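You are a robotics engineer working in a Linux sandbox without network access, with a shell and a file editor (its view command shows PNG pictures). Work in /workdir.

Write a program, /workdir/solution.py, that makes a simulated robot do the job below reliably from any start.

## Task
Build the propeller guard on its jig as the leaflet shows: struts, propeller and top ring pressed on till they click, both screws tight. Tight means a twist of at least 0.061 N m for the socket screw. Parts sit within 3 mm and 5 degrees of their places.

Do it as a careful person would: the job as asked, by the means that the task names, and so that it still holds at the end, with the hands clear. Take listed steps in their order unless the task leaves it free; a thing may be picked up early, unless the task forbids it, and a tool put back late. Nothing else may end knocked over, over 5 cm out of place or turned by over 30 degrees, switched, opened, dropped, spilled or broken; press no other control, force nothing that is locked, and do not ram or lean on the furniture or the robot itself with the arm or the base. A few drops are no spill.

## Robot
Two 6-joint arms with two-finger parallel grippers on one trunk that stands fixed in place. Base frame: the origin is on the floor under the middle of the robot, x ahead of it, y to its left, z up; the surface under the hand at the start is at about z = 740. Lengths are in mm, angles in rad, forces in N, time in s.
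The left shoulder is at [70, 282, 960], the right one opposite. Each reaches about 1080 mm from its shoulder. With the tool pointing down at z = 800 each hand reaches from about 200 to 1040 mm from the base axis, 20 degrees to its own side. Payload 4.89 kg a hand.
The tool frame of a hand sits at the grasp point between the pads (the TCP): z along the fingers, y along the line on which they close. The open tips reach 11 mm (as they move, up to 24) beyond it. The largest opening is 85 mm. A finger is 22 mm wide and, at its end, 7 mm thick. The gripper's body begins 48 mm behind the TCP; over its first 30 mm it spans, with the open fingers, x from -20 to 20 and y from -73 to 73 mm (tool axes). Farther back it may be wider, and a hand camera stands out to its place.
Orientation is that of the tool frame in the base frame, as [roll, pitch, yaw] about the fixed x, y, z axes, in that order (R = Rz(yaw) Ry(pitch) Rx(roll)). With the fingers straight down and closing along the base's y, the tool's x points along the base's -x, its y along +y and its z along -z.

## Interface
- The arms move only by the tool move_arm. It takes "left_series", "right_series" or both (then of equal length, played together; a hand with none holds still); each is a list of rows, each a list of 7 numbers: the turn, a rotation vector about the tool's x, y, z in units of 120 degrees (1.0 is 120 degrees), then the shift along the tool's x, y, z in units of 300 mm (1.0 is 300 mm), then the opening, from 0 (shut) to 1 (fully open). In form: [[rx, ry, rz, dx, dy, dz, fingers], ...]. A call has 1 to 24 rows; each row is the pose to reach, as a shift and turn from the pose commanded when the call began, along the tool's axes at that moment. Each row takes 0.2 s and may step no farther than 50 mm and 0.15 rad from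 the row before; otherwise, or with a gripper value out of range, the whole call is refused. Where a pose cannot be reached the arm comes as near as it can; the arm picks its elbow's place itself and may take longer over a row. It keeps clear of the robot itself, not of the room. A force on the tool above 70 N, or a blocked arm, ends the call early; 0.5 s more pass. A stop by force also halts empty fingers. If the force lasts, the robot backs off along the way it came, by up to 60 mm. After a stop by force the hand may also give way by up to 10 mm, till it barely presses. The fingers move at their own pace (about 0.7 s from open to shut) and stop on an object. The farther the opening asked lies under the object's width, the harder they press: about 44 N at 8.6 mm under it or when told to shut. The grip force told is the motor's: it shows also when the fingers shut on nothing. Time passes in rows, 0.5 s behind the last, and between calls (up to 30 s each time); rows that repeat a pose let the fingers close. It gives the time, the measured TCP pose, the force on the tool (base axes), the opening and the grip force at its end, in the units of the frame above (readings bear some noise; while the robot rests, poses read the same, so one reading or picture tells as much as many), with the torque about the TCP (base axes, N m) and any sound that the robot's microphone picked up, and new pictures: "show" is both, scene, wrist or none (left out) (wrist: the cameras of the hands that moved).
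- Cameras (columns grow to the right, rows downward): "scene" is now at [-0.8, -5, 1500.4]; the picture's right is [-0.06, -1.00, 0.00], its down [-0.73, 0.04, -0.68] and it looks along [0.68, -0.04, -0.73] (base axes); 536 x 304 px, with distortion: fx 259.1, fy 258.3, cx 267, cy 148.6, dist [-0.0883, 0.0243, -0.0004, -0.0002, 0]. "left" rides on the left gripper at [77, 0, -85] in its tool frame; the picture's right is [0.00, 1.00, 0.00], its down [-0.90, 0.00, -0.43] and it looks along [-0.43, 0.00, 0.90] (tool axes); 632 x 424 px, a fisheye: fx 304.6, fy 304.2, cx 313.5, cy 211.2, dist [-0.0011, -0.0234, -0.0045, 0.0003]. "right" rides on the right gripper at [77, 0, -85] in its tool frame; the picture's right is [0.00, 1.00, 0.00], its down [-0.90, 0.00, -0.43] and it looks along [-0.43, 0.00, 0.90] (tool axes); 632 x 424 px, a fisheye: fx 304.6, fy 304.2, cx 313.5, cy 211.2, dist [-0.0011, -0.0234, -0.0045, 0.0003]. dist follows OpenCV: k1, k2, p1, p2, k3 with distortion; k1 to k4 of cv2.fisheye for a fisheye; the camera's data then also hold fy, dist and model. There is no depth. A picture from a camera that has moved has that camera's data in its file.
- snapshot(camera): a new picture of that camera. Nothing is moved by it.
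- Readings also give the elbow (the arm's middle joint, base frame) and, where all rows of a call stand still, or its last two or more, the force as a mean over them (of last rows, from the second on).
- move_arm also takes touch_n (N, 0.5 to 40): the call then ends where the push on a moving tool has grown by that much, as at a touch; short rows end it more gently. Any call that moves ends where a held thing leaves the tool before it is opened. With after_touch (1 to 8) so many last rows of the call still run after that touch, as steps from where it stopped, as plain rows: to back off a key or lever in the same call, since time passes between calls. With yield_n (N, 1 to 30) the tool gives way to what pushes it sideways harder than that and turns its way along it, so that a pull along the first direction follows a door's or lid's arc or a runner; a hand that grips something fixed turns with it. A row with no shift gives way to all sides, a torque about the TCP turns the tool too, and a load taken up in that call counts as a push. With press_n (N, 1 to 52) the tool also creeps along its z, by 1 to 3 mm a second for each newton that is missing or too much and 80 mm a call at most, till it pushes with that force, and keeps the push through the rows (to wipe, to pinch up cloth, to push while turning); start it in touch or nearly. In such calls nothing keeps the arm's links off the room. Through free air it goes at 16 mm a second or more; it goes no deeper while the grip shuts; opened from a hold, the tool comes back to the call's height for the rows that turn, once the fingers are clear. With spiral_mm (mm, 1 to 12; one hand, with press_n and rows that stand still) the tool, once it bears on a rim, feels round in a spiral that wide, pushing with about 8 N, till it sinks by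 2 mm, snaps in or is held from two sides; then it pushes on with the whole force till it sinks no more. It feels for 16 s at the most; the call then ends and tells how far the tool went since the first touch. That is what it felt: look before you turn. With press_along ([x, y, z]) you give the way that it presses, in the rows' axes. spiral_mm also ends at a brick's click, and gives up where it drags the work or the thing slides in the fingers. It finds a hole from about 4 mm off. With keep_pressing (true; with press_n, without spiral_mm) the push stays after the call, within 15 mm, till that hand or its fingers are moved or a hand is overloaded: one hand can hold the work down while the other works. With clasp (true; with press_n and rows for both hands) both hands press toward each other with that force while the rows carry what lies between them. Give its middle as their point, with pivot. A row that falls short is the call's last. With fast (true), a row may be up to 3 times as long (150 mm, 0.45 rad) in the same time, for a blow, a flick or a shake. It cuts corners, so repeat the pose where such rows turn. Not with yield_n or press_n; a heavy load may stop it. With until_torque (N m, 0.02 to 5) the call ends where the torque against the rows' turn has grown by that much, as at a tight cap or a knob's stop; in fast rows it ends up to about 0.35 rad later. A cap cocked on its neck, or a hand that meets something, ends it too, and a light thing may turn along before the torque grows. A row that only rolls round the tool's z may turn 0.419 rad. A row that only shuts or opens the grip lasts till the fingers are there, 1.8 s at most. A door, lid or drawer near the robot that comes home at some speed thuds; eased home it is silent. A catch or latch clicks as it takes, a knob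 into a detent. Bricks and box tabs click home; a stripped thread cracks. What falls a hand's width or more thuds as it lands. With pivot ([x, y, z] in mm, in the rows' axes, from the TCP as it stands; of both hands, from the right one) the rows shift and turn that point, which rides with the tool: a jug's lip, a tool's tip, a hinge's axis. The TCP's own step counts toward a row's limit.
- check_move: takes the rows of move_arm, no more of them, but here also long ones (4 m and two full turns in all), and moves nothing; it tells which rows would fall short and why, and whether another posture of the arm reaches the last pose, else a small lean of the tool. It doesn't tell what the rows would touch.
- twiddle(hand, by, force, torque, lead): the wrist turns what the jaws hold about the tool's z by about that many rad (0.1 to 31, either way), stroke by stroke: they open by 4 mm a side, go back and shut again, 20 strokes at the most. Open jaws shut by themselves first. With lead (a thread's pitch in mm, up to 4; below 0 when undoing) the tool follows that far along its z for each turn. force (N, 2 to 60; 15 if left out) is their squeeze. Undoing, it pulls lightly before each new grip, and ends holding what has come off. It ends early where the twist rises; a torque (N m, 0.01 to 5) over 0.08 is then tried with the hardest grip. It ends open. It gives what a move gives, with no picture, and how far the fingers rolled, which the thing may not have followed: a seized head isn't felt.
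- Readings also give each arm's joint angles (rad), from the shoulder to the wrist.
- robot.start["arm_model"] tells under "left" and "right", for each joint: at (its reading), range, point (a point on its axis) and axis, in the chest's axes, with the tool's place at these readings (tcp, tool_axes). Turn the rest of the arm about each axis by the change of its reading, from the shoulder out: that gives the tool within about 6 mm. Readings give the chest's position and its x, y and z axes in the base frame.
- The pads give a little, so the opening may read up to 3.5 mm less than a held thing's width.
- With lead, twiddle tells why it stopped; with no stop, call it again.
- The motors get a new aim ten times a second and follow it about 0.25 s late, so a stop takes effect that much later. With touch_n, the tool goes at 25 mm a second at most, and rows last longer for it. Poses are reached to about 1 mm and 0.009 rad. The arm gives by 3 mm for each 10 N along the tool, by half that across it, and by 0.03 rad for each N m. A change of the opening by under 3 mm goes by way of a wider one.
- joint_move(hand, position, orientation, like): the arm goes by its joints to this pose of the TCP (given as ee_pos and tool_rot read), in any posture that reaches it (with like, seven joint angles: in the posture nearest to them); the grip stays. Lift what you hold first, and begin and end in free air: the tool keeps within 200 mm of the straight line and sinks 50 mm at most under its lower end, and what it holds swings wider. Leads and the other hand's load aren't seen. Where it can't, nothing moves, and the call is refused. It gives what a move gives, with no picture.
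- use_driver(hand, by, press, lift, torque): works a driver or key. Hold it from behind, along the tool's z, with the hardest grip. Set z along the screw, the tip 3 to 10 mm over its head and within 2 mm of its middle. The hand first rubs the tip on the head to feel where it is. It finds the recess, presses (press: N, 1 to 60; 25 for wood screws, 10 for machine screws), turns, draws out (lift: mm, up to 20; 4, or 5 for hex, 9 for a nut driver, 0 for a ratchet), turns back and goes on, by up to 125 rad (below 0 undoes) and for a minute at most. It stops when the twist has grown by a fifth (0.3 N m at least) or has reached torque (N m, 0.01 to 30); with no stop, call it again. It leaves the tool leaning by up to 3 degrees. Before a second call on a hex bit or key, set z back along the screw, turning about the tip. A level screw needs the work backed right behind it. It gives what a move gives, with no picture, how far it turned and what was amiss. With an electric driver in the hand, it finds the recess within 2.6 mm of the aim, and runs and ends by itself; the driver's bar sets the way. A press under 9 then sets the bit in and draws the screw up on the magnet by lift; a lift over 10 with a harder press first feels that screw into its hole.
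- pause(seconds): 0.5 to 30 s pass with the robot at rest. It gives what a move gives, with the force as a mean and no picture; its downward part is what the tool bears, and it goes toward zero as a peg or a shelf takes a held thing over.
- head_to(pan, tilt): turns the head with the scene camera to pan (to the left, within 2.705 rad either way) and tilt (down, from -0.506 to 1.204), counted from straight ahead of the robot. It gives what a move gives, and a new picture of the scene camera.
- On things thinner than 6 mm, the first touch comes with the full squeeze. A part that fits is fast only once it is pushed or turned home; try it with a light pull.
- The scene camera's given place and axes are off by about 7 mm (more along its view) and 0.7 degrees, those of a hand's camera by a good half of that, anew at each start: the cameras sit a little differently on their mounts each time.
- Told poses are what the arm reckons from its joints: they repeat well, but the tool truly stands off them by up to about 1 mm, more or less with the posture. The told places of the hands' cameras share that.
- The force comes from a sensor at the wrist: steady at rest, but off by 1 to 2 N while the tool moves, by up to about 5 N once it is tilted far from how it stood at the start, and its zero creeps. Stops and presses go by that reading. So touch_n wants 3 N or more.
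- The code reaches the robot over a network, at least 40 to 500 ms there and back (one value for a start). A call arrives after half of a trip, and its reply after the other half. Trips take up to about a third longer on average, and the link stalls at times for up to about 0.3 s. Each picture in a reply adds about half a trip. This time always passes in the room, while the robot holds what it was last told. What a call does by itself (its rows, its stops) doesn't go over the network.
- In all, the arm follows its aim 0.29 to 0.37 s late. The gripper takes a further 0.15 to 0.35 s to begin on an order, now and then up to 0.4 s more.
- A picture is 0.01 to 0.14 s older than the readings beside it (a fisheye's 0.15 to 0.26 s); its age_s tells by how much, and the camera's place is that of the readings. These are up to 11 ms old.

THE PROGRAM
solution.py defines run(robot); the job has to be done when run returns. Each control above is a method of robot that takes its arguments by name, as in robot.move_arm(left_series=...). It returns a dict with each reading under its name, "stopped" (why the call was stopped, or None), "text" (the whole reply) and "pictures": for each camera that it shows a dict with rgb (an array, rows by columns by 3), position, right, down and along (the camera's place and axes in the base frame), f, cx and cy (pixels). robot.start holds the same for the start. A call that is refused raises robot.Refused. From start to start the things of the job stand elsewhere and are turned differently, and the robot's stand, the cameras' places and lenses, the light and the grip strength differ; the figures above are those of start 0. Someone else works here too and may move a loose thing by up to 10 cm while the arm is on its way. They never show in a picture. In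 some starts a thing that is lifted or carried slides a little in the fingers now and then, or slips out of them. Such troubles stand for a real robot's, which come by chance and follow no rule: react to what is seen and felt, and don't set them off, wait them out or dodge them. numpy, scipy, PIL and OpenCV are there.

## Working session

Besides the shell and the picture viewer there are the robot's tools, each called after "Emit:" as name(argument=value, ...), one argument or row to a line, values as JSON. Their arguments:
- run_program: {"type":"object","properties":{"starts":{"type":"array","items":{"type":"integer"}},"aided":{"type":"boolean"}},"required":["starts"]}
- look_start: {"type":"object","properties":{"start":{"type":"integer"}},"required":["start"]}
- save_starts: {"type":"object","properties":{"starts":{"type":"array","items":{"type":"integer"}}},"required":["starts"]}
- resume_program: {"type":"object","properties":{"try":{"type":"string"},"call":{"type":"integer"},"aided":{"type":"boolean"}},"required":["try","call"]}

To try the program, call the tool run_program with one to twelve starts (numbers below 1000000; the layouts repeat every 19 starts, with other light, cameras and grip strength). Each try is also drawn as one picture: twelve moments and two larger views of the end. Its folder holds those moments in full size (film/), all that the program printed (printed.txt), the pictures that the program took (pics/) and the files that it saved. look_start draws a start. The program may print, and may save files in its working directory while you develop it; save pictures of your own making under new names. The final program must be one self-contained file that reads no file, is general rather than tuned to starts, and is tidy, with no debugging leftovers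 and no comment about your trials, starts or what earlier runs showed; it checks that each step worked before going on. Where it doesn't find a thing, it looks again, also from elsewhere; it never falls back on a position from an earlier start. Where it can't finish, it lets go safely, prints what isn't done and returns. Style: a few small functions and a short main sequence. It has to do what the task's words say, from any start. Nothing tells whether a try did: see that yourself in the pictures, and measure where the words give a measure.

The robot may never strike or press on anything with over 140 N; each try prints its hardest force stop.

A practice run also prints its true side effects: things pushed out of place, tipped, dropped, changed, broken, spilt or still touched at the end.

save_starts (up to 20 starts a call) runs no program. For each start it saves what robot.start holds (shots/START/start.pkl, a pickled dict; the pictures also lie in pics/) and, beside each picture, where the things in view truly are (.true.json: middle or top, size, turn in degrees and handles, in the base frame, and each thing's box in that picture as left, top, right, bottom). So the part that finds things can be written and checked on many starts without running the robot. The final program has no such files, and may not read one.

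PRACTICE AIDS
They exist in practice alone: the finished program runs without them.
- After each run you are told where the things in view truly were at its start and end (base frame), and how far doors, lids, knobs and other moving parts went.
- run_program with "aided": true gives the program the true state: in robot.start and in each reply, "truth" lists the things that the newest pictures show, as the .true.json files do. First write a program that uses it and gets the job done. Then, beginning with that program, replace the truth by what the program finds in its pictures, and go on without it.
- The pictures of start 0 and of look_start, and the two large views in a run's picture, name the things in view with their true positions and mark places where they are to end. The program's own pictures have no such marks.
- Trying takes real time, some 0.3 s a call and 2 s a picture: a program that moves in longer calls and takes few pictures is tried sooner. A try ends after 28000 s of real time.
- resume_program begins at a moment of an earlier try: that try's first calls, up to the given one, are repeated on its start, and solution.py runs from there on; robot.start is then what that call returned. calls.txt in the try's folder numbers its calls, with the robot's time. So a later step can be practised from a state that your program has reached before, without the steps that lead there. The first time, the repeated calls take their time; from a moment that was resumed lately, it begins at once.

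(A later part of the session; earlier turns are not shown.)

Emit:
run_program(
  starts=[21,23],
  aided=true,
)

```text
start 21: the program ran to its end; ended at 1543 s after 548 calls; force stops 0; side effects: none; picture: runs/028_start21/film.png
truly, at the start (base frame, mm): spoked middle ring middle [623.0, 216.0, 751.0], turned 77.0 degrees; carbon arm tube middle [438.0, -130.0, 760.0], turned -90.0 degrees; motor clamp middle [573.0, -344.0, 761.0], turned -99.0 degrees; guard strut middle [443.0, 258.0, 802.0], turned -90.0 degrees; guard strut middle [443.0, 213.0, 802.0], turned -90.0 degrees; guard strut middle [443.0, 168.0, 802.0], turned -90.0 degrees; guard strut middle [443.0, 123.0, 802.0], turned -90.0 degrees; guard strut middle [443.0, 78.0, 802.0], turned -90.0 degrees; guard strut middle [443.0, 33.0, 802.0], turned -90.0 degrees; socket screw middle [671.0, -286.0, 750.0], turned -57.0 degrees; socket screw middle [521.0, 12.0, 750.0], turned -16.0 degrees; white propeller middle [386.0, -328.0, 748.0], turned -85.0 degrees; top guard ring middle [641.0, -538.0, 747.0], turned -177.0 degrees; red hex key middle [735.0, -322.0, 797.0], turned -90.0 degrees; leaflet middle [890.0, -156.0, 873.0], turned -92.0 degrees; lower guard ring middle [613.0, -150.0, 754.0], turned -90.0 degrees
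truly, at the end (base frame, mm): spoked middle ring middle [613.0, -149.0, 802.0], turned -90.0 degrees; carbon arm tube middle [613.0, -215.0, 805.0], turned -90.0 degrees; motor clamp middle [613.0, -149.0, 827.0], turned -90.0 degrees; guard strut middle [563.0, -62.0, 807.0], turned -117.0 degrees; guard strut middle [664.0, -62.0, 807.0], turned -123.0 degrees; guard strut middle [512.0, -150.0, 807.0], turned -120.0 degrees; guard strut middle [714.0, -149.0, 807.0], turned -117.0 degrees; guard strut middle [563.0, -237.0, 807.0], turned -120.0 degrees; guard strut middle [664.0, -237.0, 807.0], turned -123.0 degrees; socket screw middle [642.0, -149.0, 812.0], turned -45.0 degrees; socket screw middle [584.0, -149.0, 812.0], turned -56.0 degrees; white propeller middle [613.0, -149.0, 848.0], turned -90.0 degrees; top guard ring middle [613.0, -150.0, 859.0], turned -150.0 degrees; red hex key middle [736.0, -322.0, 796.0], turned -90.0 degrees

start 23: the program ran to its end; ended at 1536 s after 689 calls; force stops 0; side effects: none; picture: runs/028_start23/film.png
truly, at the start (base frame, mm): spoked middle ring middle [670.0, 381.0, 751.0], turned -88.0 degrees; carbon arm tube middle [487.0, 70.0, 760.0], turned -90.0 degrees; motor clamp middle [484.0, -142.0, 761.0], turned 10.0 degrees; guard strut middle [493.0, 458.0, 802.0], turned -90.0 degrees; guard strut middle [493.0, 413.0, 802.0], turned -90.0 degrees; guard strut middle [493.0, 368.0, 802.0], turned -90.0 degrees; guard strut middle [493.0, 323.0, 802.0], turned -90.0 degrees; guard strut middle [493.0, 278.0, 802.0], turned -90.0 degrees; guard strut middle [493.0, 233.0, 802.0], turned -90.0 degrees; socket screw middle [601.0, 216.0, 750.0], turned 46.0 degrees; white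 propeller middle [703.0, -271.0, 748.0], turned 120.0 degrees; top guard ring middle [676.0, -286.0, 747.0], turned -82.0 degrees; lower guard ring middle [663.0, 50.0, 754.0], turned -90.0 degrees; red hex key middle [785.0, -122.0, 797.0], turned -90.0 degrees
truly, at the end (base frame, mm): spoked middle ring middle [664.0, 50.0, 802.0], turned -90.0 degrees; carbon arm tube middle [664.0, -15.0, 805.0], turned -90.0 degrees; motor clamp middle [664.0, 50.0, 827.0], turned 90.0 degrees; guard strut middle [613.0, 138.0, 807.0], turned -122.0 degrees; guard strut middle [714.0, 138.0, 807.0], turned -118.0 degrees; guard strut middle [562.0, 50.0, 807.0], turned -136.0 degrees; guard strut middle [764.0, 51.0, 807.0], turned -117.0 degrees; guard strut middle [613.0, -37.0, 807.0], turned -134.0 degrees; guard strut middle [714.0, -37.0, 807.0], turned -103.0 degrees; socket screw middle [635.0, 50.0, 815.0], turned 41.0 degrees; socket screw middle [693.0, 51.0, 814.0], turned 128.0 degrees; white propeller middle [664.0, 50.0, 848.0], turned 90.0 degrees; top guard ring middle [663.0, 50.0, 859.0], turned -30.0 degrees
Trying again: stopped in row 5 (left hand): the held thing left the tool; the commanded pose is now the measured one
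Trying again: the top ring does not click
Trying again: the top ring does not click
Trying again: the top ring does not click
Giving up, as too many mishaps. Not done: press the top ring on
```

```bash
cd /workdir && ls && ls runs | tail -8 && wc -l src/*.py && cat src/h_work.py
```

```text
dev
pics
runs
shots
solution.py
src
start0
025_start23
026_start21
026_start22
026_start23
027_start21
027_start22
028_start21
028_start23
   76 src/a_geometry.py
  163 src/b_parts.py
  234 src/c_sight.py
  146 src/e_hand.py
  218 src/f_bench.py
   82 src/g_plan.py
  303 src/h_work.py
   14 src/y_debug.py
   26 src/z_main.py
 1262 total


# ---------------------------------------------------------------- taking and placing

class Hold:
    """An item that a hand takes and carries. `inside` is its pose in the tool frame."""

    def __init__(self, bench, item, plan):
        self.bench, self.item, self.part, self.hand, self.grasp = bench, item, item.part, plan.hand, plan.grasp
        item.pose = item.pose @ spin(plan.turn)
        self.inside = self.as_taken = inv(plan.pick) @ item.pose
        self.target = plan.target

    def take(self):
        hand, item = self.hand, self.item
        tool = item.pose @ inv(self.inside)
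        over = apply(item.pose, self.part.corners)[:, 2].max() - apply(tool, hand_points(self.grasp))[:, 2].min() + 12
        hand.opening = self.grasp.opening
        hand.travel(tool)
        hand.descend(shift(z=over) @ tool)
        view = hand.look(shift(z=over) @ tool)
        pose, share = refine(self.part, item.pose, [view], (1, 1, 0.3, 0.004, 0.004, 0.02))
        log_fit("take", Item(self.part, pose), [view], share, (pose - item.pose)[:3, 3])  #dbg
        if share < 0.3:
            raise Trouble(f"the {self.part.name} is not where it was")
        item.pose = self.origin = pose
        hand.descend(pose @ inv(self.inside))
        hand.settle(hand.aim)
        hand.fingers(0)
        note("grip", self.part.name, hand.width, hand.force, (inv(hand.aim) @ hand.pose)[:3, 3])  #dbg
        if not hand.grips(self.grasp):
            raise Trouble(f"the fingers missed the {self.part.name}")
        self.bench.loose.remove(item)
        hand.hold, hand.sounds = self, ""
        hand.go(shift(z=20) @ hand.aim, step=8)

    def carry(self, target):
        """Brings the part over the target, clear of all that stands there."""
        tool, corners = target @ inv(self.inside), self.part.corners
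        hang = max(pose[2, 3] - apply(pose @ self.inside, corners)[:, 2].min() for pose in (tool, self.hand.aim))
        below = self.bench.skyline(None)[cv2.dilate(self.bench.relief([Item(self.part, target)]), disc(6)) > 0].max()
        self.hover = max(TABLE + below + 12 - apply(target, corners)[:, 2].min(), 15)
        self.hand.travel(shift(z=self.hover) @ tool, CLEAR + hang)
        self.hand.go(shift(z=self.hover) @ tool, step=5, touch_n=4)

    def measure(self, *views, swing=0.002):
        """Finds how the part sits between the fingers; it may have slid down or swung round."""
        part, tool = self.part, views[0].tool
        if not self.hand.grips(self.grasp):
            raise Trouble(f"the {part.name} has slipped out")
        if part is SCREW:  # it mirrors its surroundings and shows no outline between the fingers
            return
        start, pivot = tool @ self.as_taken, tool @ shift(*apply(self.as_taken, self.grasp.point))
        longest = min(fingertip(self.grasp.width) - apply(self.as_taken, part.corners)[:, 2].min(), 34)
        firm = (0.2, 0.4, 0.6, max(swing / 3, 0.002), swing, part.loose_turn)
        fits = [refine(part, shift(z=-slide) @ start, views, firm, pivot=pivot) for slide in np.arange(0, longest, 2.5)]
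        pose, share = max(fits, key=lambda fit: fit[1] + 0.1 * (fit is fits[0]))
        swung, better = refine(part, pose, views, (1, 0.5, 3, 0.02, 0.1, 0.1), (14, 9, 6, 4, 3, 2), pivot)
        if better > share + 0.3 and part not in (STRUT, KEY):
            pose, share = swung, better
        change = inv(pivot) @ pose @ inv(start) @ pivot  #dbg
        log_fit("held", Item(part, pose), views, share, fits[0][1], better, change[:3, 3], turn_of(change) * 1000)  #dbg
        if share > 0.3:
            self.inside = inv(tool) @ pose

    def gauge(self):
        """Measures how the part leans between the fingers, against the plain table where it was taken."""
        hand, place = self.hand, (*self.origin[:2, 3], HIGH)
        hand.travel(hand.upright(place, 0.8), HIGH)
        first, second = (hand.look(hand.upright(place, twist)) for twist in (0.8, -0.8))
        second.pose = first.pose
        self.measure(first, second, swing=0.03)
        self.as_taken = self.inside

    def aim(self, target):
        """Looks at the part and at what it goes onto. Gives the tool pose that puts the part on the target."""
        view = self.hand.look(shift(z=self.hover) @ target @ inv(self.inside))
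        self.measure(view)
        return self.bench.correction(view, self.part.at(view.tool @ self.inside)) @ target @ inv(self.inside)

    def slid(self):
        return (self.inside @ self.grasp.tool)[2, 3]

    def gap(self, target):
        return (self.hand.pose @ self.inside - target)[2, 3]

    def clicked(self):
        return self.part.clicks and "snap" in self.hand.sounds

    def seat(self):
        """Feels the part down into its place, and presses it on if it has to click."""
        hand, part = self.hand, self.part
        self.carry(self.target)
        for miss in MISSES[:5]:
            tool = shift(*miss) @ self.aim(self.target)
            if not self.clicked():
                hand.settle(shift(z=hand.aim[2, 3] - tool[2, 3]) @ tool)
                touched = hand.go(shift(z=-3 - self.slid()) @ tool, step=3, hold=2, touch_n=4)
                note("touch", part.name, touched, self.gap(self.target), hand.force, hand.sounds)  #dbg
            if not self.clicked() if part.clicks else part is SCREW and self.gap(self.target) > part.drop:
                hand.press(16 if part.clicks else 5, spiral_mm=2.5)
                note("pressed", self.gap(self.target), hand.force, hand.sounds, hand.reply["stopped"])  #dbg
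            if not part.clicks and self.gap(self.target) > part.drop:
                self.measure(hand.look())
            if self.clicked() if part.clicks else self.gap(self.target) <= part.drop:
                return self.release()
            hand.go(shift(z=self.hover) @ tool, step=5)
        raise Trouble(f"the {part.name} does not go in")

    def put_down(self, target):
        self.carry(target)
        self.hand.go(shift(z=-25) @ target @ inv(self.inside), step=2, touch_n=3)
        self.release()
        self.bench.loose.append(self.item)

    def release(self):
        hand = self.hand
        self.item.pose, hand.hold = hand.pose @ self.inside, None
        hand.unload()
        hand.fingers(self.grasp.opening)
        hand.go(shift(z=20) @ hand.aim, step=8)
        hand.travel(hand.aim)


def recover(bench):
    """After a mishap: puts down what a hand still holds, notes where a lost part fell, and lifts the hands."""
    for hand in bench.hands:
        hold = hand.hold
        try:
            if hold and hand.grips(hold.grasp) and not hold.clicked():
                hold.put_down(hold.origin)
        except Trouble as trouble:
            print("While putting down:", trouble)
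        if hand.hold:
            hold.item.pose = shift(*(hand.pose @ hold.inside)[:2, 3], TABLE) @ hold.part.rests[0]
            bench.loose.append(hold.item)
        if not hand.parked:
            hand.hold = None
            hand.fingers(min(hand.width + 12, 85))
            hand.travel(hand.aim)


def locate(bench, part, target):
    """A loose part of this kind, freshly looked at, and the hand that looked."""
    for aside in (0, 30, None):
        for item in sorted((item for item in bench.loose if item.part is part), key=lambda item: item.middle()[1]):
            planner = Planner(bench, item)
            plan = planner.direct(target) or planner.aside()
            hand = plan.hand if plan else min(bench.hands, key=lambda hand: norm(hand.shoulder - item.middle()))
            if item in bench.loose and bench.inspect(hand, item):
                return item, hand
        if aside is not None:
            bench.search_table(part, aside)
    raise Hopeless(f"no {part.name} is to be seen")


def move_aside(bench, item):
    plan = Planner(bench, item).aside()
    if plan is None:
        bench.loose.remove(item)
        raise Trouble(f"there is no room to take the {item.part.name}")
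    note("aside", item.part.name, plan.hand.name, plan.cost, np.degrees(tilt_of(plan.pick @ DOWN)))  #dbg
    bench.use(plan.hand)
    hold = Hold(bench, item, plan)
    hold.take()
    hold.put_down(Planner(bench, item).resting_place(plan.hand, hold.inside))


def fetch(bench, part, target):
    """Takes a part in such a way that it can go to the target; if need be, by way of a free place."""
    for _ in range(3):
        item, hand = locate(bench, part, target)
        plan = Planner(bench, item).direct(target)
        if plan:
            note("plan", part.name, plan.hand.name, plan.cost, np.degrees(tilt_of(plan.pick @ DOWN)), np.degrees(tilt_of(plan.target @ plan.grasp.tool @ DOWN)))  #dbg
            bench.use(plan.hand)
            hold = Hold(bench, item, plan)
            hold.take()
            return hold
        move_aside(bench, item)
    raise Trouble(f"the {part.name} cannot be brought to its place")


def persist(bench, step, *arguments):
    """Does a step, and does it anew after a mishap."""
    for _ in range(3):
        try:
            return step(bench, *arguments)
        except (Trouble, bench.robot.Refused) as trouble:
            print("Trying again:", trouble)
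            note("TROUBLE", trouble)  #dbg
            recover(bench)
    raise Hopeless("too many mishaps")


def fit(bench, part, place):
    """Puts one part in its place on the jig and checks that it sits there."""
    hold = fetch(bench, part, bench.jig @ place)
    hold.seat()
    bench.check(hold)
    bench.built.append(Item(part, hold.target))


def make_room(bench):
    """Moves the parts aside that could hardly be taken any more once those before them are built in."""
    for item in [item for item in bench.loose if item.part is not KEY and norm(item.middle() - bench.jig[:3, 3]) < 260]:
        earlier = list(takewhile(lambda step: step[0] is not item.part, STEPS))
        now = Planner(bench, item).aside()
        later = Planner(bench, item, [Item(part, bench.jig @ place) for part, place in earlier]).aside()
        if now and (not later or later.cost > now.cost + 3) and bench.inspect(now.hand, item):
            move_aside(bench, item)


# ---------------------------------------------------------------- the key and the top ring

def hold_key(bench):
    hold = next((hand.hold for hand in bench.hands if hand.hold), None)
    if hold is None:
        hold = fetch(bench, KEY, bench.holder)
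        hold.gauge()
    return hold


def return_key(bench):
    hold = hold_key(bench)
    hold.seat()
    bench.check(hold)
    bench.loose.append(Item(KEY, hold.target))


def draw_out(hand, idle):
    """Takes the twist off the key and lifts it out of the screw's head, with a wiggle so that it does not stick."""
    start = hand.aim @ spin(-0.1)
    for miss in MISSES[1:6] / 2:
        wiggle = [shift(*miss[:2], 1.5 * k) @ start @ spin(0.05 * (-1) ** k) for k in range(8)]
        hand.play([start] + wiggle + [shift(z=12) @ start] * 3)
        note("   out", hand.force - hand.tare, hand.torque - idle)  #dbg
        if hand.load() > -1.8:
            return
        hand.go(start, step=3)
        start = start @ spin(np.clip(idle - hand.torque, -0.08, 0.08))
    hand.hold = None
    raise Hopeless("the key sticks in the screw")


def stroke(hold, head):
    """Sets the key on the head and turns it by five sixths. Gives how deep its tip went and if the screw held."""
    hand = hold.hand
    key = head @ spin(hand.posture(head @ inv(hold.inside))[2] + STROKE / 2)
    if norm((hand.aim @ hold.inside - head)[:2, 3]) > 10:
        hold.carry(key)
    hold.hover = 10
    key = hold.aim(key) @ hold.inside
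    hand.settle(shift(z=hold.hover) @ key @ inv(hold.inside))
    idle = hand.torque
    touched = hand.go(shift(z=-10) @ key @ inv(hold.inside), step=2, hold=2, touch_n=3)
    first = hold.gap(head)  #dbg
    key[2, 3] = (hand.aim @ hold.inside)[2, 3]
    turning = [key @ spin(-angle) @ inv(hold.inside) for angle in np.linspace(0, STROKE, 39)]
    held = touched and hand.play(turning, press_n=4, until_torque=0.12)
    hand.aim[2, 3] = hand.pose[2, 3] - GIVE * hand.load()
    depth = -hold.gap(head) * touched
    note("  stroke touch", first, "end", -depth, "twist", hand.torque - idle, "F", hand.force - hand.tare, "q6", hand.posture(hand.pose)[2], "slid", hold.slid(), hand.sounds)  #dbg
    draw_out(hand, idle)
    return depth, held


def tighten(bench, place):
    """Turns one screw till it is tight. Where the key does not sink into the head, it tries beside that spot."""
    head, sunk, misses, turns = bench.jig @ place @ shift(z=21), 4.0, 1, 0
    for _ in range(24):
        hold = hold_key(bench)
        if hold.grasp.lean or hold.slid() > 9:
            return_key(bench)
            continue
        depth, held = stroke(hold, shift(*MISSES[misses % len(MISSES)]) @ head)
        if held and turns >= 3:
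            return
        if held or sunk - 1.7 < depth < 9.5:
            sunk, turns = min(depth, 6.5), turns + (3 if held else 1)
        else:
            misses += 1
            if misses % 3 == 0:
                hold.gauge()
    raise Trouble("a screw does not get tight")


def press_top_ring(bench):
    """Presses the caps down with shut fingers, crosswise, till the ring clicks."""
    hand = min(bench.hands, key=lambda hand: hand.parked)
    hand.opening, hand.sounds = 0.0, ""
    for force, hole in product((20, 28), HOLES[[0, 3, 1, 4, 2, 5]]):
        tool = hand.poking(apply(bench.built[-1].pose, (*hole, 13)))
        hand.travel(tool)
        hand.settle(shift(z=12) @ tool)
        hand.go(shift(z=-4) @ tool, step=3, touch_n=4)
        first = (hand.pose - tool)[2, 3]  #dbg
        hand.press(force)
        note("cap", hole, first, (hand.pose - tool)[2, 3], hand.force, hand.sounds)  #dbg
        hand.travel(hand.aim)
        if "snap" in hand.sounds:
            return
    raise Trouble("the top ring does not click")
```

```bash
cd /workdir && cat src/z_main.py src/e_hand.py src/y_debug.py
```

```text
# ---------------------------------------------------------------- the job

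STRUT_PLACES = [shift(x, y, 3.5) for x, y in sorted(HOLES.tolist(), key=lambda hole: hole[1])]
SCREW_PLACES = [shift(29, 0, 56.5), shift(-29, 0, 56.5)]
STEPS = ([(STRUT, place) for place in STRUT_PLACES]
         + [(MIDDLE_RING, shift(z=42.5)), (TUBE, frame((0, -66, 56.5), (np.pi / 2, 0, 0))), (CLAMP, shift(z=57.5))]
         + [(SCREW, place) for place in SCREW_PLACES]
         + [(PROPELLER, frame((0, 0, 91.5), (0, 0, np.pi / 2))), (TOP_RING, shift(z=104.5))])


def run(robot):
    bench = Bench(robot)
    fittings = [(f"fit the {part.name}", fit, part, place) for part, place in STEPS]
    tasks = [("find the parts", Bench.get_bearings), ("make room", make_room), *fittings[:-2],
             *[("tighten the screw", tighten, place) for place in SCREW_PLACES], ("put the key back", return_key),
             *fittings[-2:], ("press the top ring on", press_top_ring)]
    try:
        while tasks:
            persist(bench, *tasks[0][1:])
            tasks.pop(0)
    except Hopeless as reason:
        print(f"Giving up, as {reason}. Not done:", ", ".join(task[0] for task in tasks))
        recover(bench)
    bench.use(None)


# ---------------------------------------------------------------- arms

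class Hand:
    """One arm with its gripper and camera. `aim` is the pose last commanded, `pose` the one measured."""

    def __init__(self, robot, name):
        self.robot, self.name, self.side = robot, name, 1 if name == "left" else -1
        self.shoulder = np.array([60.0, 420.0 * self.side, 960.0])
        self.opening, self.sounds, self.parked, self.hold = 85.0, "", False, None
        self.read(robot.start)
        self.aim, self.tare = self.pose, self.force
        self.mount = inv(self.pose) @ camera_pose(robot.start["pictures"][name])

    def read(self, reply):
        self.reply = reply
        self.pose = shift(*reply[self.name + "_ee_pos"])
        self.pose[:3, :3] = Rotation.from_euler("xyz", reply[self.name + "_tool_rot"]).as_matrix()
        self.force = np.array(reply[self.name + "_wrist_force"])
        self.torque = reply[self.name + "_wrist_torque"][2]
        self.width = reply[self.name + "_gripper_width"]
        self.sounds += "".join(line for line in reply.get("text", "").splitlines() if line.startswith("heard"))

    def posture(self, pose):
        """Heading of the arm, stretch from shoulder to wrist, and twist of the last joint at this pose."""
        wrist = apply(pose, (0, 0, -242)) - self.shoulder
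        heading = np.arctan2(wrist[1], wrist[0]) + self.side * np.arcsin(134 / max(norm(wrist[:2]), 135))
        across = np.array([-np.sin(heading), np.cos(heading), 0])
        link = np.cross(across, pose[:3, 2])
        link /= norm(link)
        joint = wrist + 100 * link
        return heading, norm(joint - across * (joint @ across)), np.arctan2(-link @ pose[:3, 1], link @ pose[:3, 0])

    def reaches(self, pose):
        _, stretch, twist = self.posture(pose)
        return 280 < stretch < 806 and abs(twist) < 2.85

    def within_reach(self, pose):
        """The pose, drawn toward the shoulder as far as needed."""
        back = (self.shoulder - pose[:3, 3]) * (1, 1, 0)
        while self.posture(pose)[1] > 795:
            pose = shift(*back * 5 / norm(back)) @ pose
        return pose

    def upright(self, place, twist=0.0):
        """The pose at this place with the fingers straight down and the last joint at this twist."""
        place = self.within_reach(shift(*place) @ DOWN)
        return place @ spin(twist - self.posture(place)[2])

    def poking(self, point):
        """The pose with the shut fingertips on this point, leaning no more than the reach calls for."""
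        across = np.cross(point - self.shoulder, (0, 0, 1))
        facing = shift(*-self.upright(point)[:3, 3]) @ self.upright(point) @ shift(z=-fingertip(0))
        poses = [frame(point, across * lean / norm(across)) @ facing for lean in np.arange(0, 0.6, 0.05)]
        return next((pose for pose in poses if self.reaches(raised(pose, LOW))), poses[-1])

    def coordinates(self, pose):
        """Place, lean and yaw of a pose; the yaw is counted within the range of the last joint."""
        axis = np.cross((0, 0, -1), pose[:3, 2])
        lean = axis * np.arccos(np.clip(-pose[2, 2], -1, 1)) / max(norm(axis), 1e-9)
        heading, _, twist = self.posture(pose)
        yaw = turn_of(frame(turn=-lean) @ pose @ DOWN)[2]
        return np.r_[pose[:3, 3], lean[:2], yaw + 2 * np.pi * round((heading - twist - yaw) / (2 * np.pi))]

    def path(self, goal, step):
        start, end = self.coordinates(self.aim), self.coordinates(goal)
        way = end - start
        count = int(max(norm(way[:3]) / step, (norm(way[3:5]) + abs(way[5])) / 0.14)) + 1
        return [frame(c[:3], (c[3], c[4], 0)) @ spin(c[5]) @ DOWN for c in np.linspace(start, end, count + 1)[1:]]

    def play(self, poses, show=None, **options):
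        """Runs through the poses. True if the touch, push or twist asked for ended the move."""
        self.parked = False
        while poses:
            batch, poses = poses[:22], poses[22:]
            steps = [inv(self.aim) @ pose for pose in batch]
            rows = [[*turn_of(s) * 1.5 / np.pi, *s[:3, 3] / 300, min(self.opening / 85, 1.0)] for s in steps]
            if show and not poses:
                options["show"] = show
            self.read(self.robot.move_arm(**{self.name + "_series": rows}, **options))
            self.aim, stopped = batch[-1], self.reply["stopped"]
            if stopped: note("stopped:", stopped[:150]) if "as was asked" not in stopped else None  #dbg
            if stopped:
                self.aim = self.pose
                if options.keys() - {"show"} and "left the tool" not in stopped:
                    return True
                raise Trouble(stopped)
        return False

    def go(self, goal, step=45.0, hold=0, **options):
        return self.play(self.path(goal, step) + [goal] * hold, **options)

    def travel(self, goal, height=LOW):
        """Straight up, across at this height or more, and on to a point at LOW or more over the goal."""
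        if self.aim[2, 3] < LOW - 1:
            self.go(raised(self.aim, LOW), step=25)
        for pose in (raised(self.aim, height), raised(goal, height)):
            if pose[2, 3] > LOW + 1 and not np.allclose(pose, self.aim, atol=1):
                self.go(self.within_reach(pose))
        self.go(raised(goal, LOW))

    def descend(self, goal):
        if self.go(goal, step=5, touch_n=7):
            raise Trouble("something is in the way")

    def press(self, force, **options):
        """Pushes straight down with this force."""
        self.play([self.aim] * 8, press_n=force, press_along=list(-self.aim[2, :3]), **options)
        self.aim = shift(z=-GIVE * self.load()) @ self.pose

    def load(self):
        """Upward force on the tool, beyond what it read when last at rest in free air."""
        return self.force[2] - self.tare[2]

    def unload(self):
        if self.load() > 2:
            self.go(shift(z=GIVE * (self.load() - 1)) @ self.aim)

    def grips(self, grasp):
        return self.opening == 0 and -4.5 < self.width - grasp.width < 2.5

    def fingers(self, opening):
        self.opening = opening
        self.play([self.aim] * 5)

    def settle(self, goal, **options):
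        """Moves through free air, comes to rest and trims the dead reckoning by the measured pose."""
        self.go(goal, hold=6, **options)
        self.tare, error = self.force, inv(self.aim) @ self.pose
        gain = 1.0 if norm(error[:3, 3]) > 1.5 or norm(turn_of(error)) > 0.015 else 0.3
        self.aim = self.aim @ frame(gain * error[:3, 3], gain * turn_of(error))

    def look(self, goal=None):
        """A picture from this pose in free air, or from where the tool stands."""
        if goal is None:
            self.play([self.aim] * 3, show="wrist")
        else:
            self.settle(goal, show="wrist")
        log_view(self)  #dbg
        return View(self.reply["pictures"][self.name], self)

    def park(self):
        if not self.parked:
            self.travel(self.upright((470, 570 * self.side, 1050)), HIGH)
            self.parked = True


import pickle, time  #dbg
np.set_printoptions(precision=2, suppress=True, linewidth=200)  #dbg
LOG, TAG = [], [""]  #dbg
def note(*a):  #dbg
    with open("notes.txt", "a") as f: print("[%d]" % len(LOG), *[np.round(x, 2) if isinstance(x, (float, np.floating)) else x for x in a], file=f)  #dbg
def log_view(hand):  #dbg
    d = dict(hand.reply["pictures"][hand.name], pose=hand.pose, mount=hand.mount, side=hand.name, width=hand.width, tag=TAG[0], truth=hand.reply.get("truth"), time=hand.reply["time"], joints=hand.reply[hand.name + "_joint angles"])  #dbg
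    LOG.append(1)  #dbg
    with open("log.pkl", "ab") as f: pickle.dump(d, f)  #dbg
def log_fit(what, item, views, *a):  #dbg
    if what != "identify": note(what, item.part.name, item.middle().round(1), *a)  #dbg
    with open("fits.pkl", "ab") as f: pickle.dump((what, item.part.name, item.pose, [getattr(v, "number", None) for v in views], a), f)  #dbg
```

```bash
cd /workdir && grep -n "" runs/028_start23/notes.txt | tail -120 | cut -c1-220; cat runs/028_start23/printed.txt | tail -20
```

```text
75:[77] take motor clamp [ 484.4 -141.6  761.5] 0.75 [ 0.02 -0.05  0.16]
76:[77] grip motor clamp 34.8 [-2.4  1.   1.8] [-0.17  0.49  0.13]
77:[77] stopped: stopped in row 5 (left hand): the held thing left the tool; the commanded pose is now the measured one
78:[77] TROUBLE stopped in row 5 (left hand): the held thing left the tool; the commanded pose is now the measured one
79:[79] inspect motor clamp [ 491.05 -141.05  761.31] 0.05 0.58 2
80:[79] plan motor clamp left 0.18 0.05 0.0
81:[80] take motor clamp [ 491.  -141.3  761.5] 0.72 [-0.09 -0.24  0.15]
82:[80] grip motor clamp 34.8 [-1.6  0.1  1.1] [-0.39 -0.27  0.13]
83:[81] held motor clamp [663.4  50.6 845.7] 0.85 0.85 0.62 [ 0.36 -0.02 -0.  ] [-0.14  0.44  2.98]
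84:[81] anchor middle ring [663.1  50.8 798.7] 0.86 [-0.09  0.48  0.23] [ 0.73 -0.14 -0.33]
85:[81] touch motor clamp True 0.08 [-0.7  0.   0.7] 
86:[83] shows motor clamp [662.5  51.  827.2] 0.78 [-0.67  0.66 -0.02] [-1.15 -1.59  3.75]
87:[85] inspect screw [697.5  213.54 750.45] 0.05 0.49 2
88:[85] plan screw left 5.1 0.05 0.0
89:[86] take screw [697.9 214.3 750.5] 0.33 [0.43 0.72 0.03]
90:[86] grip screw 7.6 [-1.6  0.9  1.5] [-0.12  0.38 -0.22]
91:[87] anchor middle ring [662.7  50.8 798.7] 0.89 [-0.46  0.48  0.16] [0.29 0.36 0.78]
92:[87] touch screw True 3.79 [-1.2  0.1  1.4] 
93:[89] shows screw [691.8  50.7 815.4] 0.68 [-0.38  0.27 -0.07] [ 0.47 -0.06  0.  ]
94:[91] inspect screw [600.5  216.09 750.46] 0.11 0.44 2
95:[91] plan screw left 2.59 0.11 0.0
96:[92] take screw [599.  216.6 750.4] 0.44 [-1.47  0.52 -0.1 ]
97:[92] grip screw 8.0 [-1.3  0.8  1.7] [0.36 0.09 0.04]
98:[93] anchor middle ring [662.7  50.8 798.6] 0.88 [-0.51  0.44  0.11] [0.26 0.02 0.4 ]
99:[93] touch screw True 12.51 [-1.9  0.   1.6] 
100:[93] stopped: stopped in row 8 (left hand): it sank and bears again, or is held from two sides; the commanded pose is now the measured one
101:[93] pressed 4.02 [-1.8  0.4  2.2]  stopped in row 8 (left hand): it sank and bears again, or is held from two sides; the commanded pose is now the measured one
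102:[95] shows screw [633.7  50.6 815.4] 0.66 [-0.47  0.32 -0.07] [ 0.08 -0.21 -0.  ]
103:[97] inspect hex key [ 783.75 -121.63  796.52] 0.01 0.74 2
104:[97] plan hex key right 0.18 0.01 0.0
105:[98] take hex key [ 783.6 -121.5  796.5] 0.63 [-0.13  0.22  0.01]
106:[98] grip hex key 15.6 [2.2 0.3 0.9] [-0.22 -0.49  0.09]
107:[100] held hex key [ 783.5 -121.5  956.4] 0.85 0.85 0.91 [ 0.27  0.06 -0.14] [  6.34 -14.97  -0.32]
108:[101] held hex key [692.   50.4 886.5] 0.49 0.39 0.59 [-0.21 -0.15  1.56] [ 0.45 -0.09 -0.41]
109:[101] anchor middle ring [662.9  50.1 798.6] 0.93 [-0.31 -0.24  0.09] [0.08 0.04 3.95]
110:[101]   stroke touch -1.72 end -3.52 twist -0.01 F [-2.  -0.2  0.9] q6 2.62 slid 1.43 
111:[101]    out [ 0.1 -0.5 -0.6] 0.0
112:[102] held hex key [692.5  50.  884.9] 0.49 0.39 0.71 [-0.26 -0.    4.29] [-0.46 -0.39 -0.48]
113:[102] anchor middle ring [663.7  50.5 798.6] 0.95 [0.52 0.19 0.07] [ 0.05 -0.03  2.68]
114:[102]   stroke touch -2.35 end -6.15 twist 0.03 F [-0.7 -2.1  3.4] q6 2.62 slid 4.15 
115:[102]    out [ 0.2 -0.8  0.2] -0.01
116:[103] held hex key [691.6  50.3 888.4] 0.42 0.28 0.71 [-0.23  0.05  4.26] [-0.53  0.04 -1.99]
117:[103] anchor middle ring [662.8  50.9 798.6] 0.94 [-0.38  0.51  0.07] [0.03 0.02 0.28]
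118:[103] stopped: stopped in row 4 (right hand): the torque grew by the amount asked; the commanded pose is now the measured one
119:[103]   stroke touch -4.12 end -4.26 twist 0.01 F [ 1.  -0.2  0.6] q6 -2.49 slid 4.12 
120:[103]    out [ 0.9 -0.6 -0.1] -0.02
121:[104] held hex key [692.5  51.3 889.6] 0.57 0.39 0.77 [ 0.07 -0.02  2.46] [-0.13 -0.31 -0.03]
122:[104] anchor middle ring [663.5  50.9 798.6] 0.96 [0.27 0.59 0.05] [ 0.16 -0.07  0.1 ]
123:[104] stopped: stopped in row 3 (right hand): the torque grew by the amount asked; the commanded pose is now the measured one
124:[104]   stroke touch -2.11 end -2.15 twist 0.0 F [-0.1  0.3  1.1] q6 -2.58 slid 2.32 
125:[104]    out [ 0.5  0.5 -0.4] -0.03
126:[105] held hex key [634.2  50.3 889.5] 0.65 0.65 0.65 [0.27 0.18 1.56] [-0.96  0.3  -3.3 ]
127:[105] anchor middle ring [663.7  50.9 798.6] 0.91 [0.49 0.53 0.11] [ 0.13  0.01 -0.23]
128:[105] stopped: stopped in row 3 (right hand): the torque grew by the amount asked; the commanded pose is now the measured one
129:[105]   stroke touch -0.72 end -1.14 twist -0.01 F [-0.3  0.1 -0.2] q6 -2.57 slid 1.42 
130:[105]    out [ 0.3  0.1 -0.6] -0.02
131:[106] held hex key [634.1  50.2 887.1] 0.64 0.64 0.81 [0.25 0.17 1.58] [-0.8   0.38 -3.55]
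132:[106] anchor middle ring [663.6  50.5 798.6] 0.96 [0.38 0.19 0.11] [ 0.12 -0.02 -0.65]
133:[106] stopped: stopped in row 5 (right hand): the torque grew by the amount asked; the commanded pose is now the measured one
134:[106]   stroke touch -2.43 end -2.87 twist 0.01 F [-0.2 -0.8  1.1] q6 -2.31 slid 1.44 
135:[106]    out [-0.2 -0.9 -0.1] 0.0
136:[107] held hex key [ 785.4 -120.9  810. ] 0.52 0.28 0.57 [ 0.09 -0.06  2.72] [ 0.25 -0.05 -1.68]
137:[107] anchor middle ring [663.2  50.4 798.5] 0.85 [0.03 0.06 0.  ] [-0.01 -0.01 -0.37]
138:[107] touch hex key True -0.08 [ 0.9 -0.3  2.6] 
139:[109] shows hex key [ 784.2 -120.9  797. ] 0.77 [-1.    1.01  0.48] [ 24.7  -22.79   3.2 ]
140:[111] inspect propeller [ 702.62 -270.94  749.88] 0.59 0.85 2
141:[111] plan propeller right 1.45 0.59 0.0
142:[112] take propeller [ 702.3 -270.5  749.9] 0.9 [-0.36  0.42  0.06]
143:[112] grip propeller 20.0 [0.3 0.3 2. ] [-0.1  -0.13  0.09]
144:[113] held propeller [663.6  50.5 869.8] 0.82 0.17 0.82 [-0.14  0.05 -1.11] [ 3.47 -1.38 79.74]
145:[113] anchor middle ring [663.8  50.5 798.7] 0.94 [0.59 0.14 0.25] [ 0.09 -0.2   0.81]
146:[113] touch propeller True 1.31 [0.2 0.  1.6] heard: snap
147:[115] shows propeller [663.5  50.2 849.6] 0.92 [ 0.21 -0.17  0.97] [-14.62  -2.41  -6.85]
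148:[117] inspect top ring [ 676.48 -285.56  746.87] 0.09 0.86 2
149:[117] plan top ring right 5.07 0.09 0.0
150:[118] take top ring [ 676.1 -285.3  747.1] 0.91 [-0.39  0.23  0.23]
151:[118] grip top ring 16.0 [0.2 0.1 1.6] [-0.09 -0.37 -0.27]
152:[119] held top ring [665.9  50.4 880.1] 0.73 0.73 0.74 [0.04 0.11 0.74] [4.13 0.49 7.34]
153:[119] anchor middle ring [663.5  50.4 798.6] 0.94 [0.29 0.1  0.07] [0.38 0.06 1.76]
154:[119] touch top ring True 0.12 [0.5 0.  2. ] heard: snap
155:[121] shows top ring [663.5  50.7 859.8] 0.85 [0.28 0.4  0.28] [ 1.33 -0.37 -1.2 ]
156:[121] cap [101.   0.] 0.3 -0.2 [-3.8 -1.9 20.8] 
157:[121] cap [-101.    0.] 0.4 0.0 [-0.2 -2.1 20.7] 
158:[121] cap [50.5  87.47] 0.4 0.0 [-2.3 -1.5 19.4] 
159:[121] cap [-50.5  -87.47] 0.2 -0.3 [-2.6 -1.4 19.2] 
160:[121] cap [-50.5   87.47] 0.3 -0.1 [-3.5 -2.3 19.8] 
161:[121] cap [ 50.5  -87.47] 0.5 0.0 [-3.6 -2.4 21.1] 
162:[121] cap [101.   0.] 0.2 -0.4 [-6.  -3.  28.9] 
163:[121] cap [-101.    0.] 0.4 -0.1 [-3.5  0.  28.3] 
164:[121] cap [50.5  87.47] 0.4 -0.3 [-5.  -2.6 27.1] 
165:[121] cap [-50.5  -87.47] 0.2 -0.3 [-3.5 -3.3 27.7] 
166:[121] cap [-50.5   87.47] 0.4 -0.3 [-5.2 -3.8 28.6] 
167:[121] cap [ 50.5  -87.47] 0.2 -0.5 [-5.5 -3.6 27.5] 
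168:[121] TROUBLE the top ring does not click
169:[121] cap [101.   0.] 0.3 -0.2 [-3.8 -2.7 21.1] 
170:[121] cap [-101.    0.] 0.2 -0.2 [-2.4 -2.6 20.9] 
171:[121] cap [50.5  87.47] 0.4 0.0 [-2.5 -2.2 20.1] 
172:[121] cap [-50.5  -87.47] 0.3 -0.1 [-3.  -2.6 19.3] 
173:[121] cap [-50.5   87.47] 0.4 0.0 [-2.5 -1.9 19.9] 
174:[121] cap [ 50.5  -87.47] 0.3 -0.2 [-0.5 -2.5 20.3] 
175:[121] cap [101.   0.] 0.4 -0.2 [-5.5 -3.8 28.2] 
176:[121] cap [-101.    0.] 0.4 -0.3 [-4.6 -4.  28.3] 
177:[121] cap [50.5  87.47] 0.2 -0.3 [-3.8 -2.8 26.8] 
178:[121] cap [-50.5  -87.47] 0.2 -0.4 [-5.  -3.8 29.1] 
179:[121] cap [-50.5   87.47] 0.4 -0.1 [-4.9 -3.3 28.1] 
180:[121] cap [ 50.5  -87.47] 0.3 -0.2 [-5.6 -3.3 27.8] 
181:[121] TROUBLE the top ring does not click
182:[121] cap [101.   0.] 0.4 -0.1 [-3.6 -2.9 21.6] 
183:[121] cap [-101.    0.] 0.5 0.0 [-3.2 -2.7 21.2] 
184:[121] cap [50.5  87.47] 0.4 -0.1 [-3.1 -3.1 20. ] 
185:[121] cap [-50.5  -87.47] 0.4 -0.1 [-3.1 -3.1 21.5] 
186:[121] cap [-50.5   87.47] 0.2 -0.2 [-1.5 -1.7 19.5] 
187:[121] cap [ 50.5  -87.47] 0.4 -0.1 [-4.3 -2.8 20.9] 
188:[121] cap [101.   0.] 0.3 -0.2 [-4.7 -3.2 27. ] 
189:[121] cap [-101.    0.] 0.6 -0.2 [-4.7 -4.3 27.1] 
190:[121] cap [50.5  87.47] 0.2 -0.3 [-4.5 -2.4 26.9] 
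191:[121] cap [-50.5  -87.47] 0.1 -0.4 [-4.1 -4.3 29.6] 
192:[121] cap [-50.5   87.47] 0.5 0.0 [-4.4 -3.7 26.7] 
193:[121] cap [ 50.5  -87.47] 0.5 -0.6 [-5.3 -3.8 27.7] 
194:[121] TROUBLE the top ring does not click
Trying again: stopped in row 5 (left hand): the held thing left the tool; the commanded pose is now the measured one
Trying again: the top ring does not click
Trying again: the top ring does not click
Trying again: the top ring does not click
Giving up, as too many mishaps. Not done: press the top ring on
```

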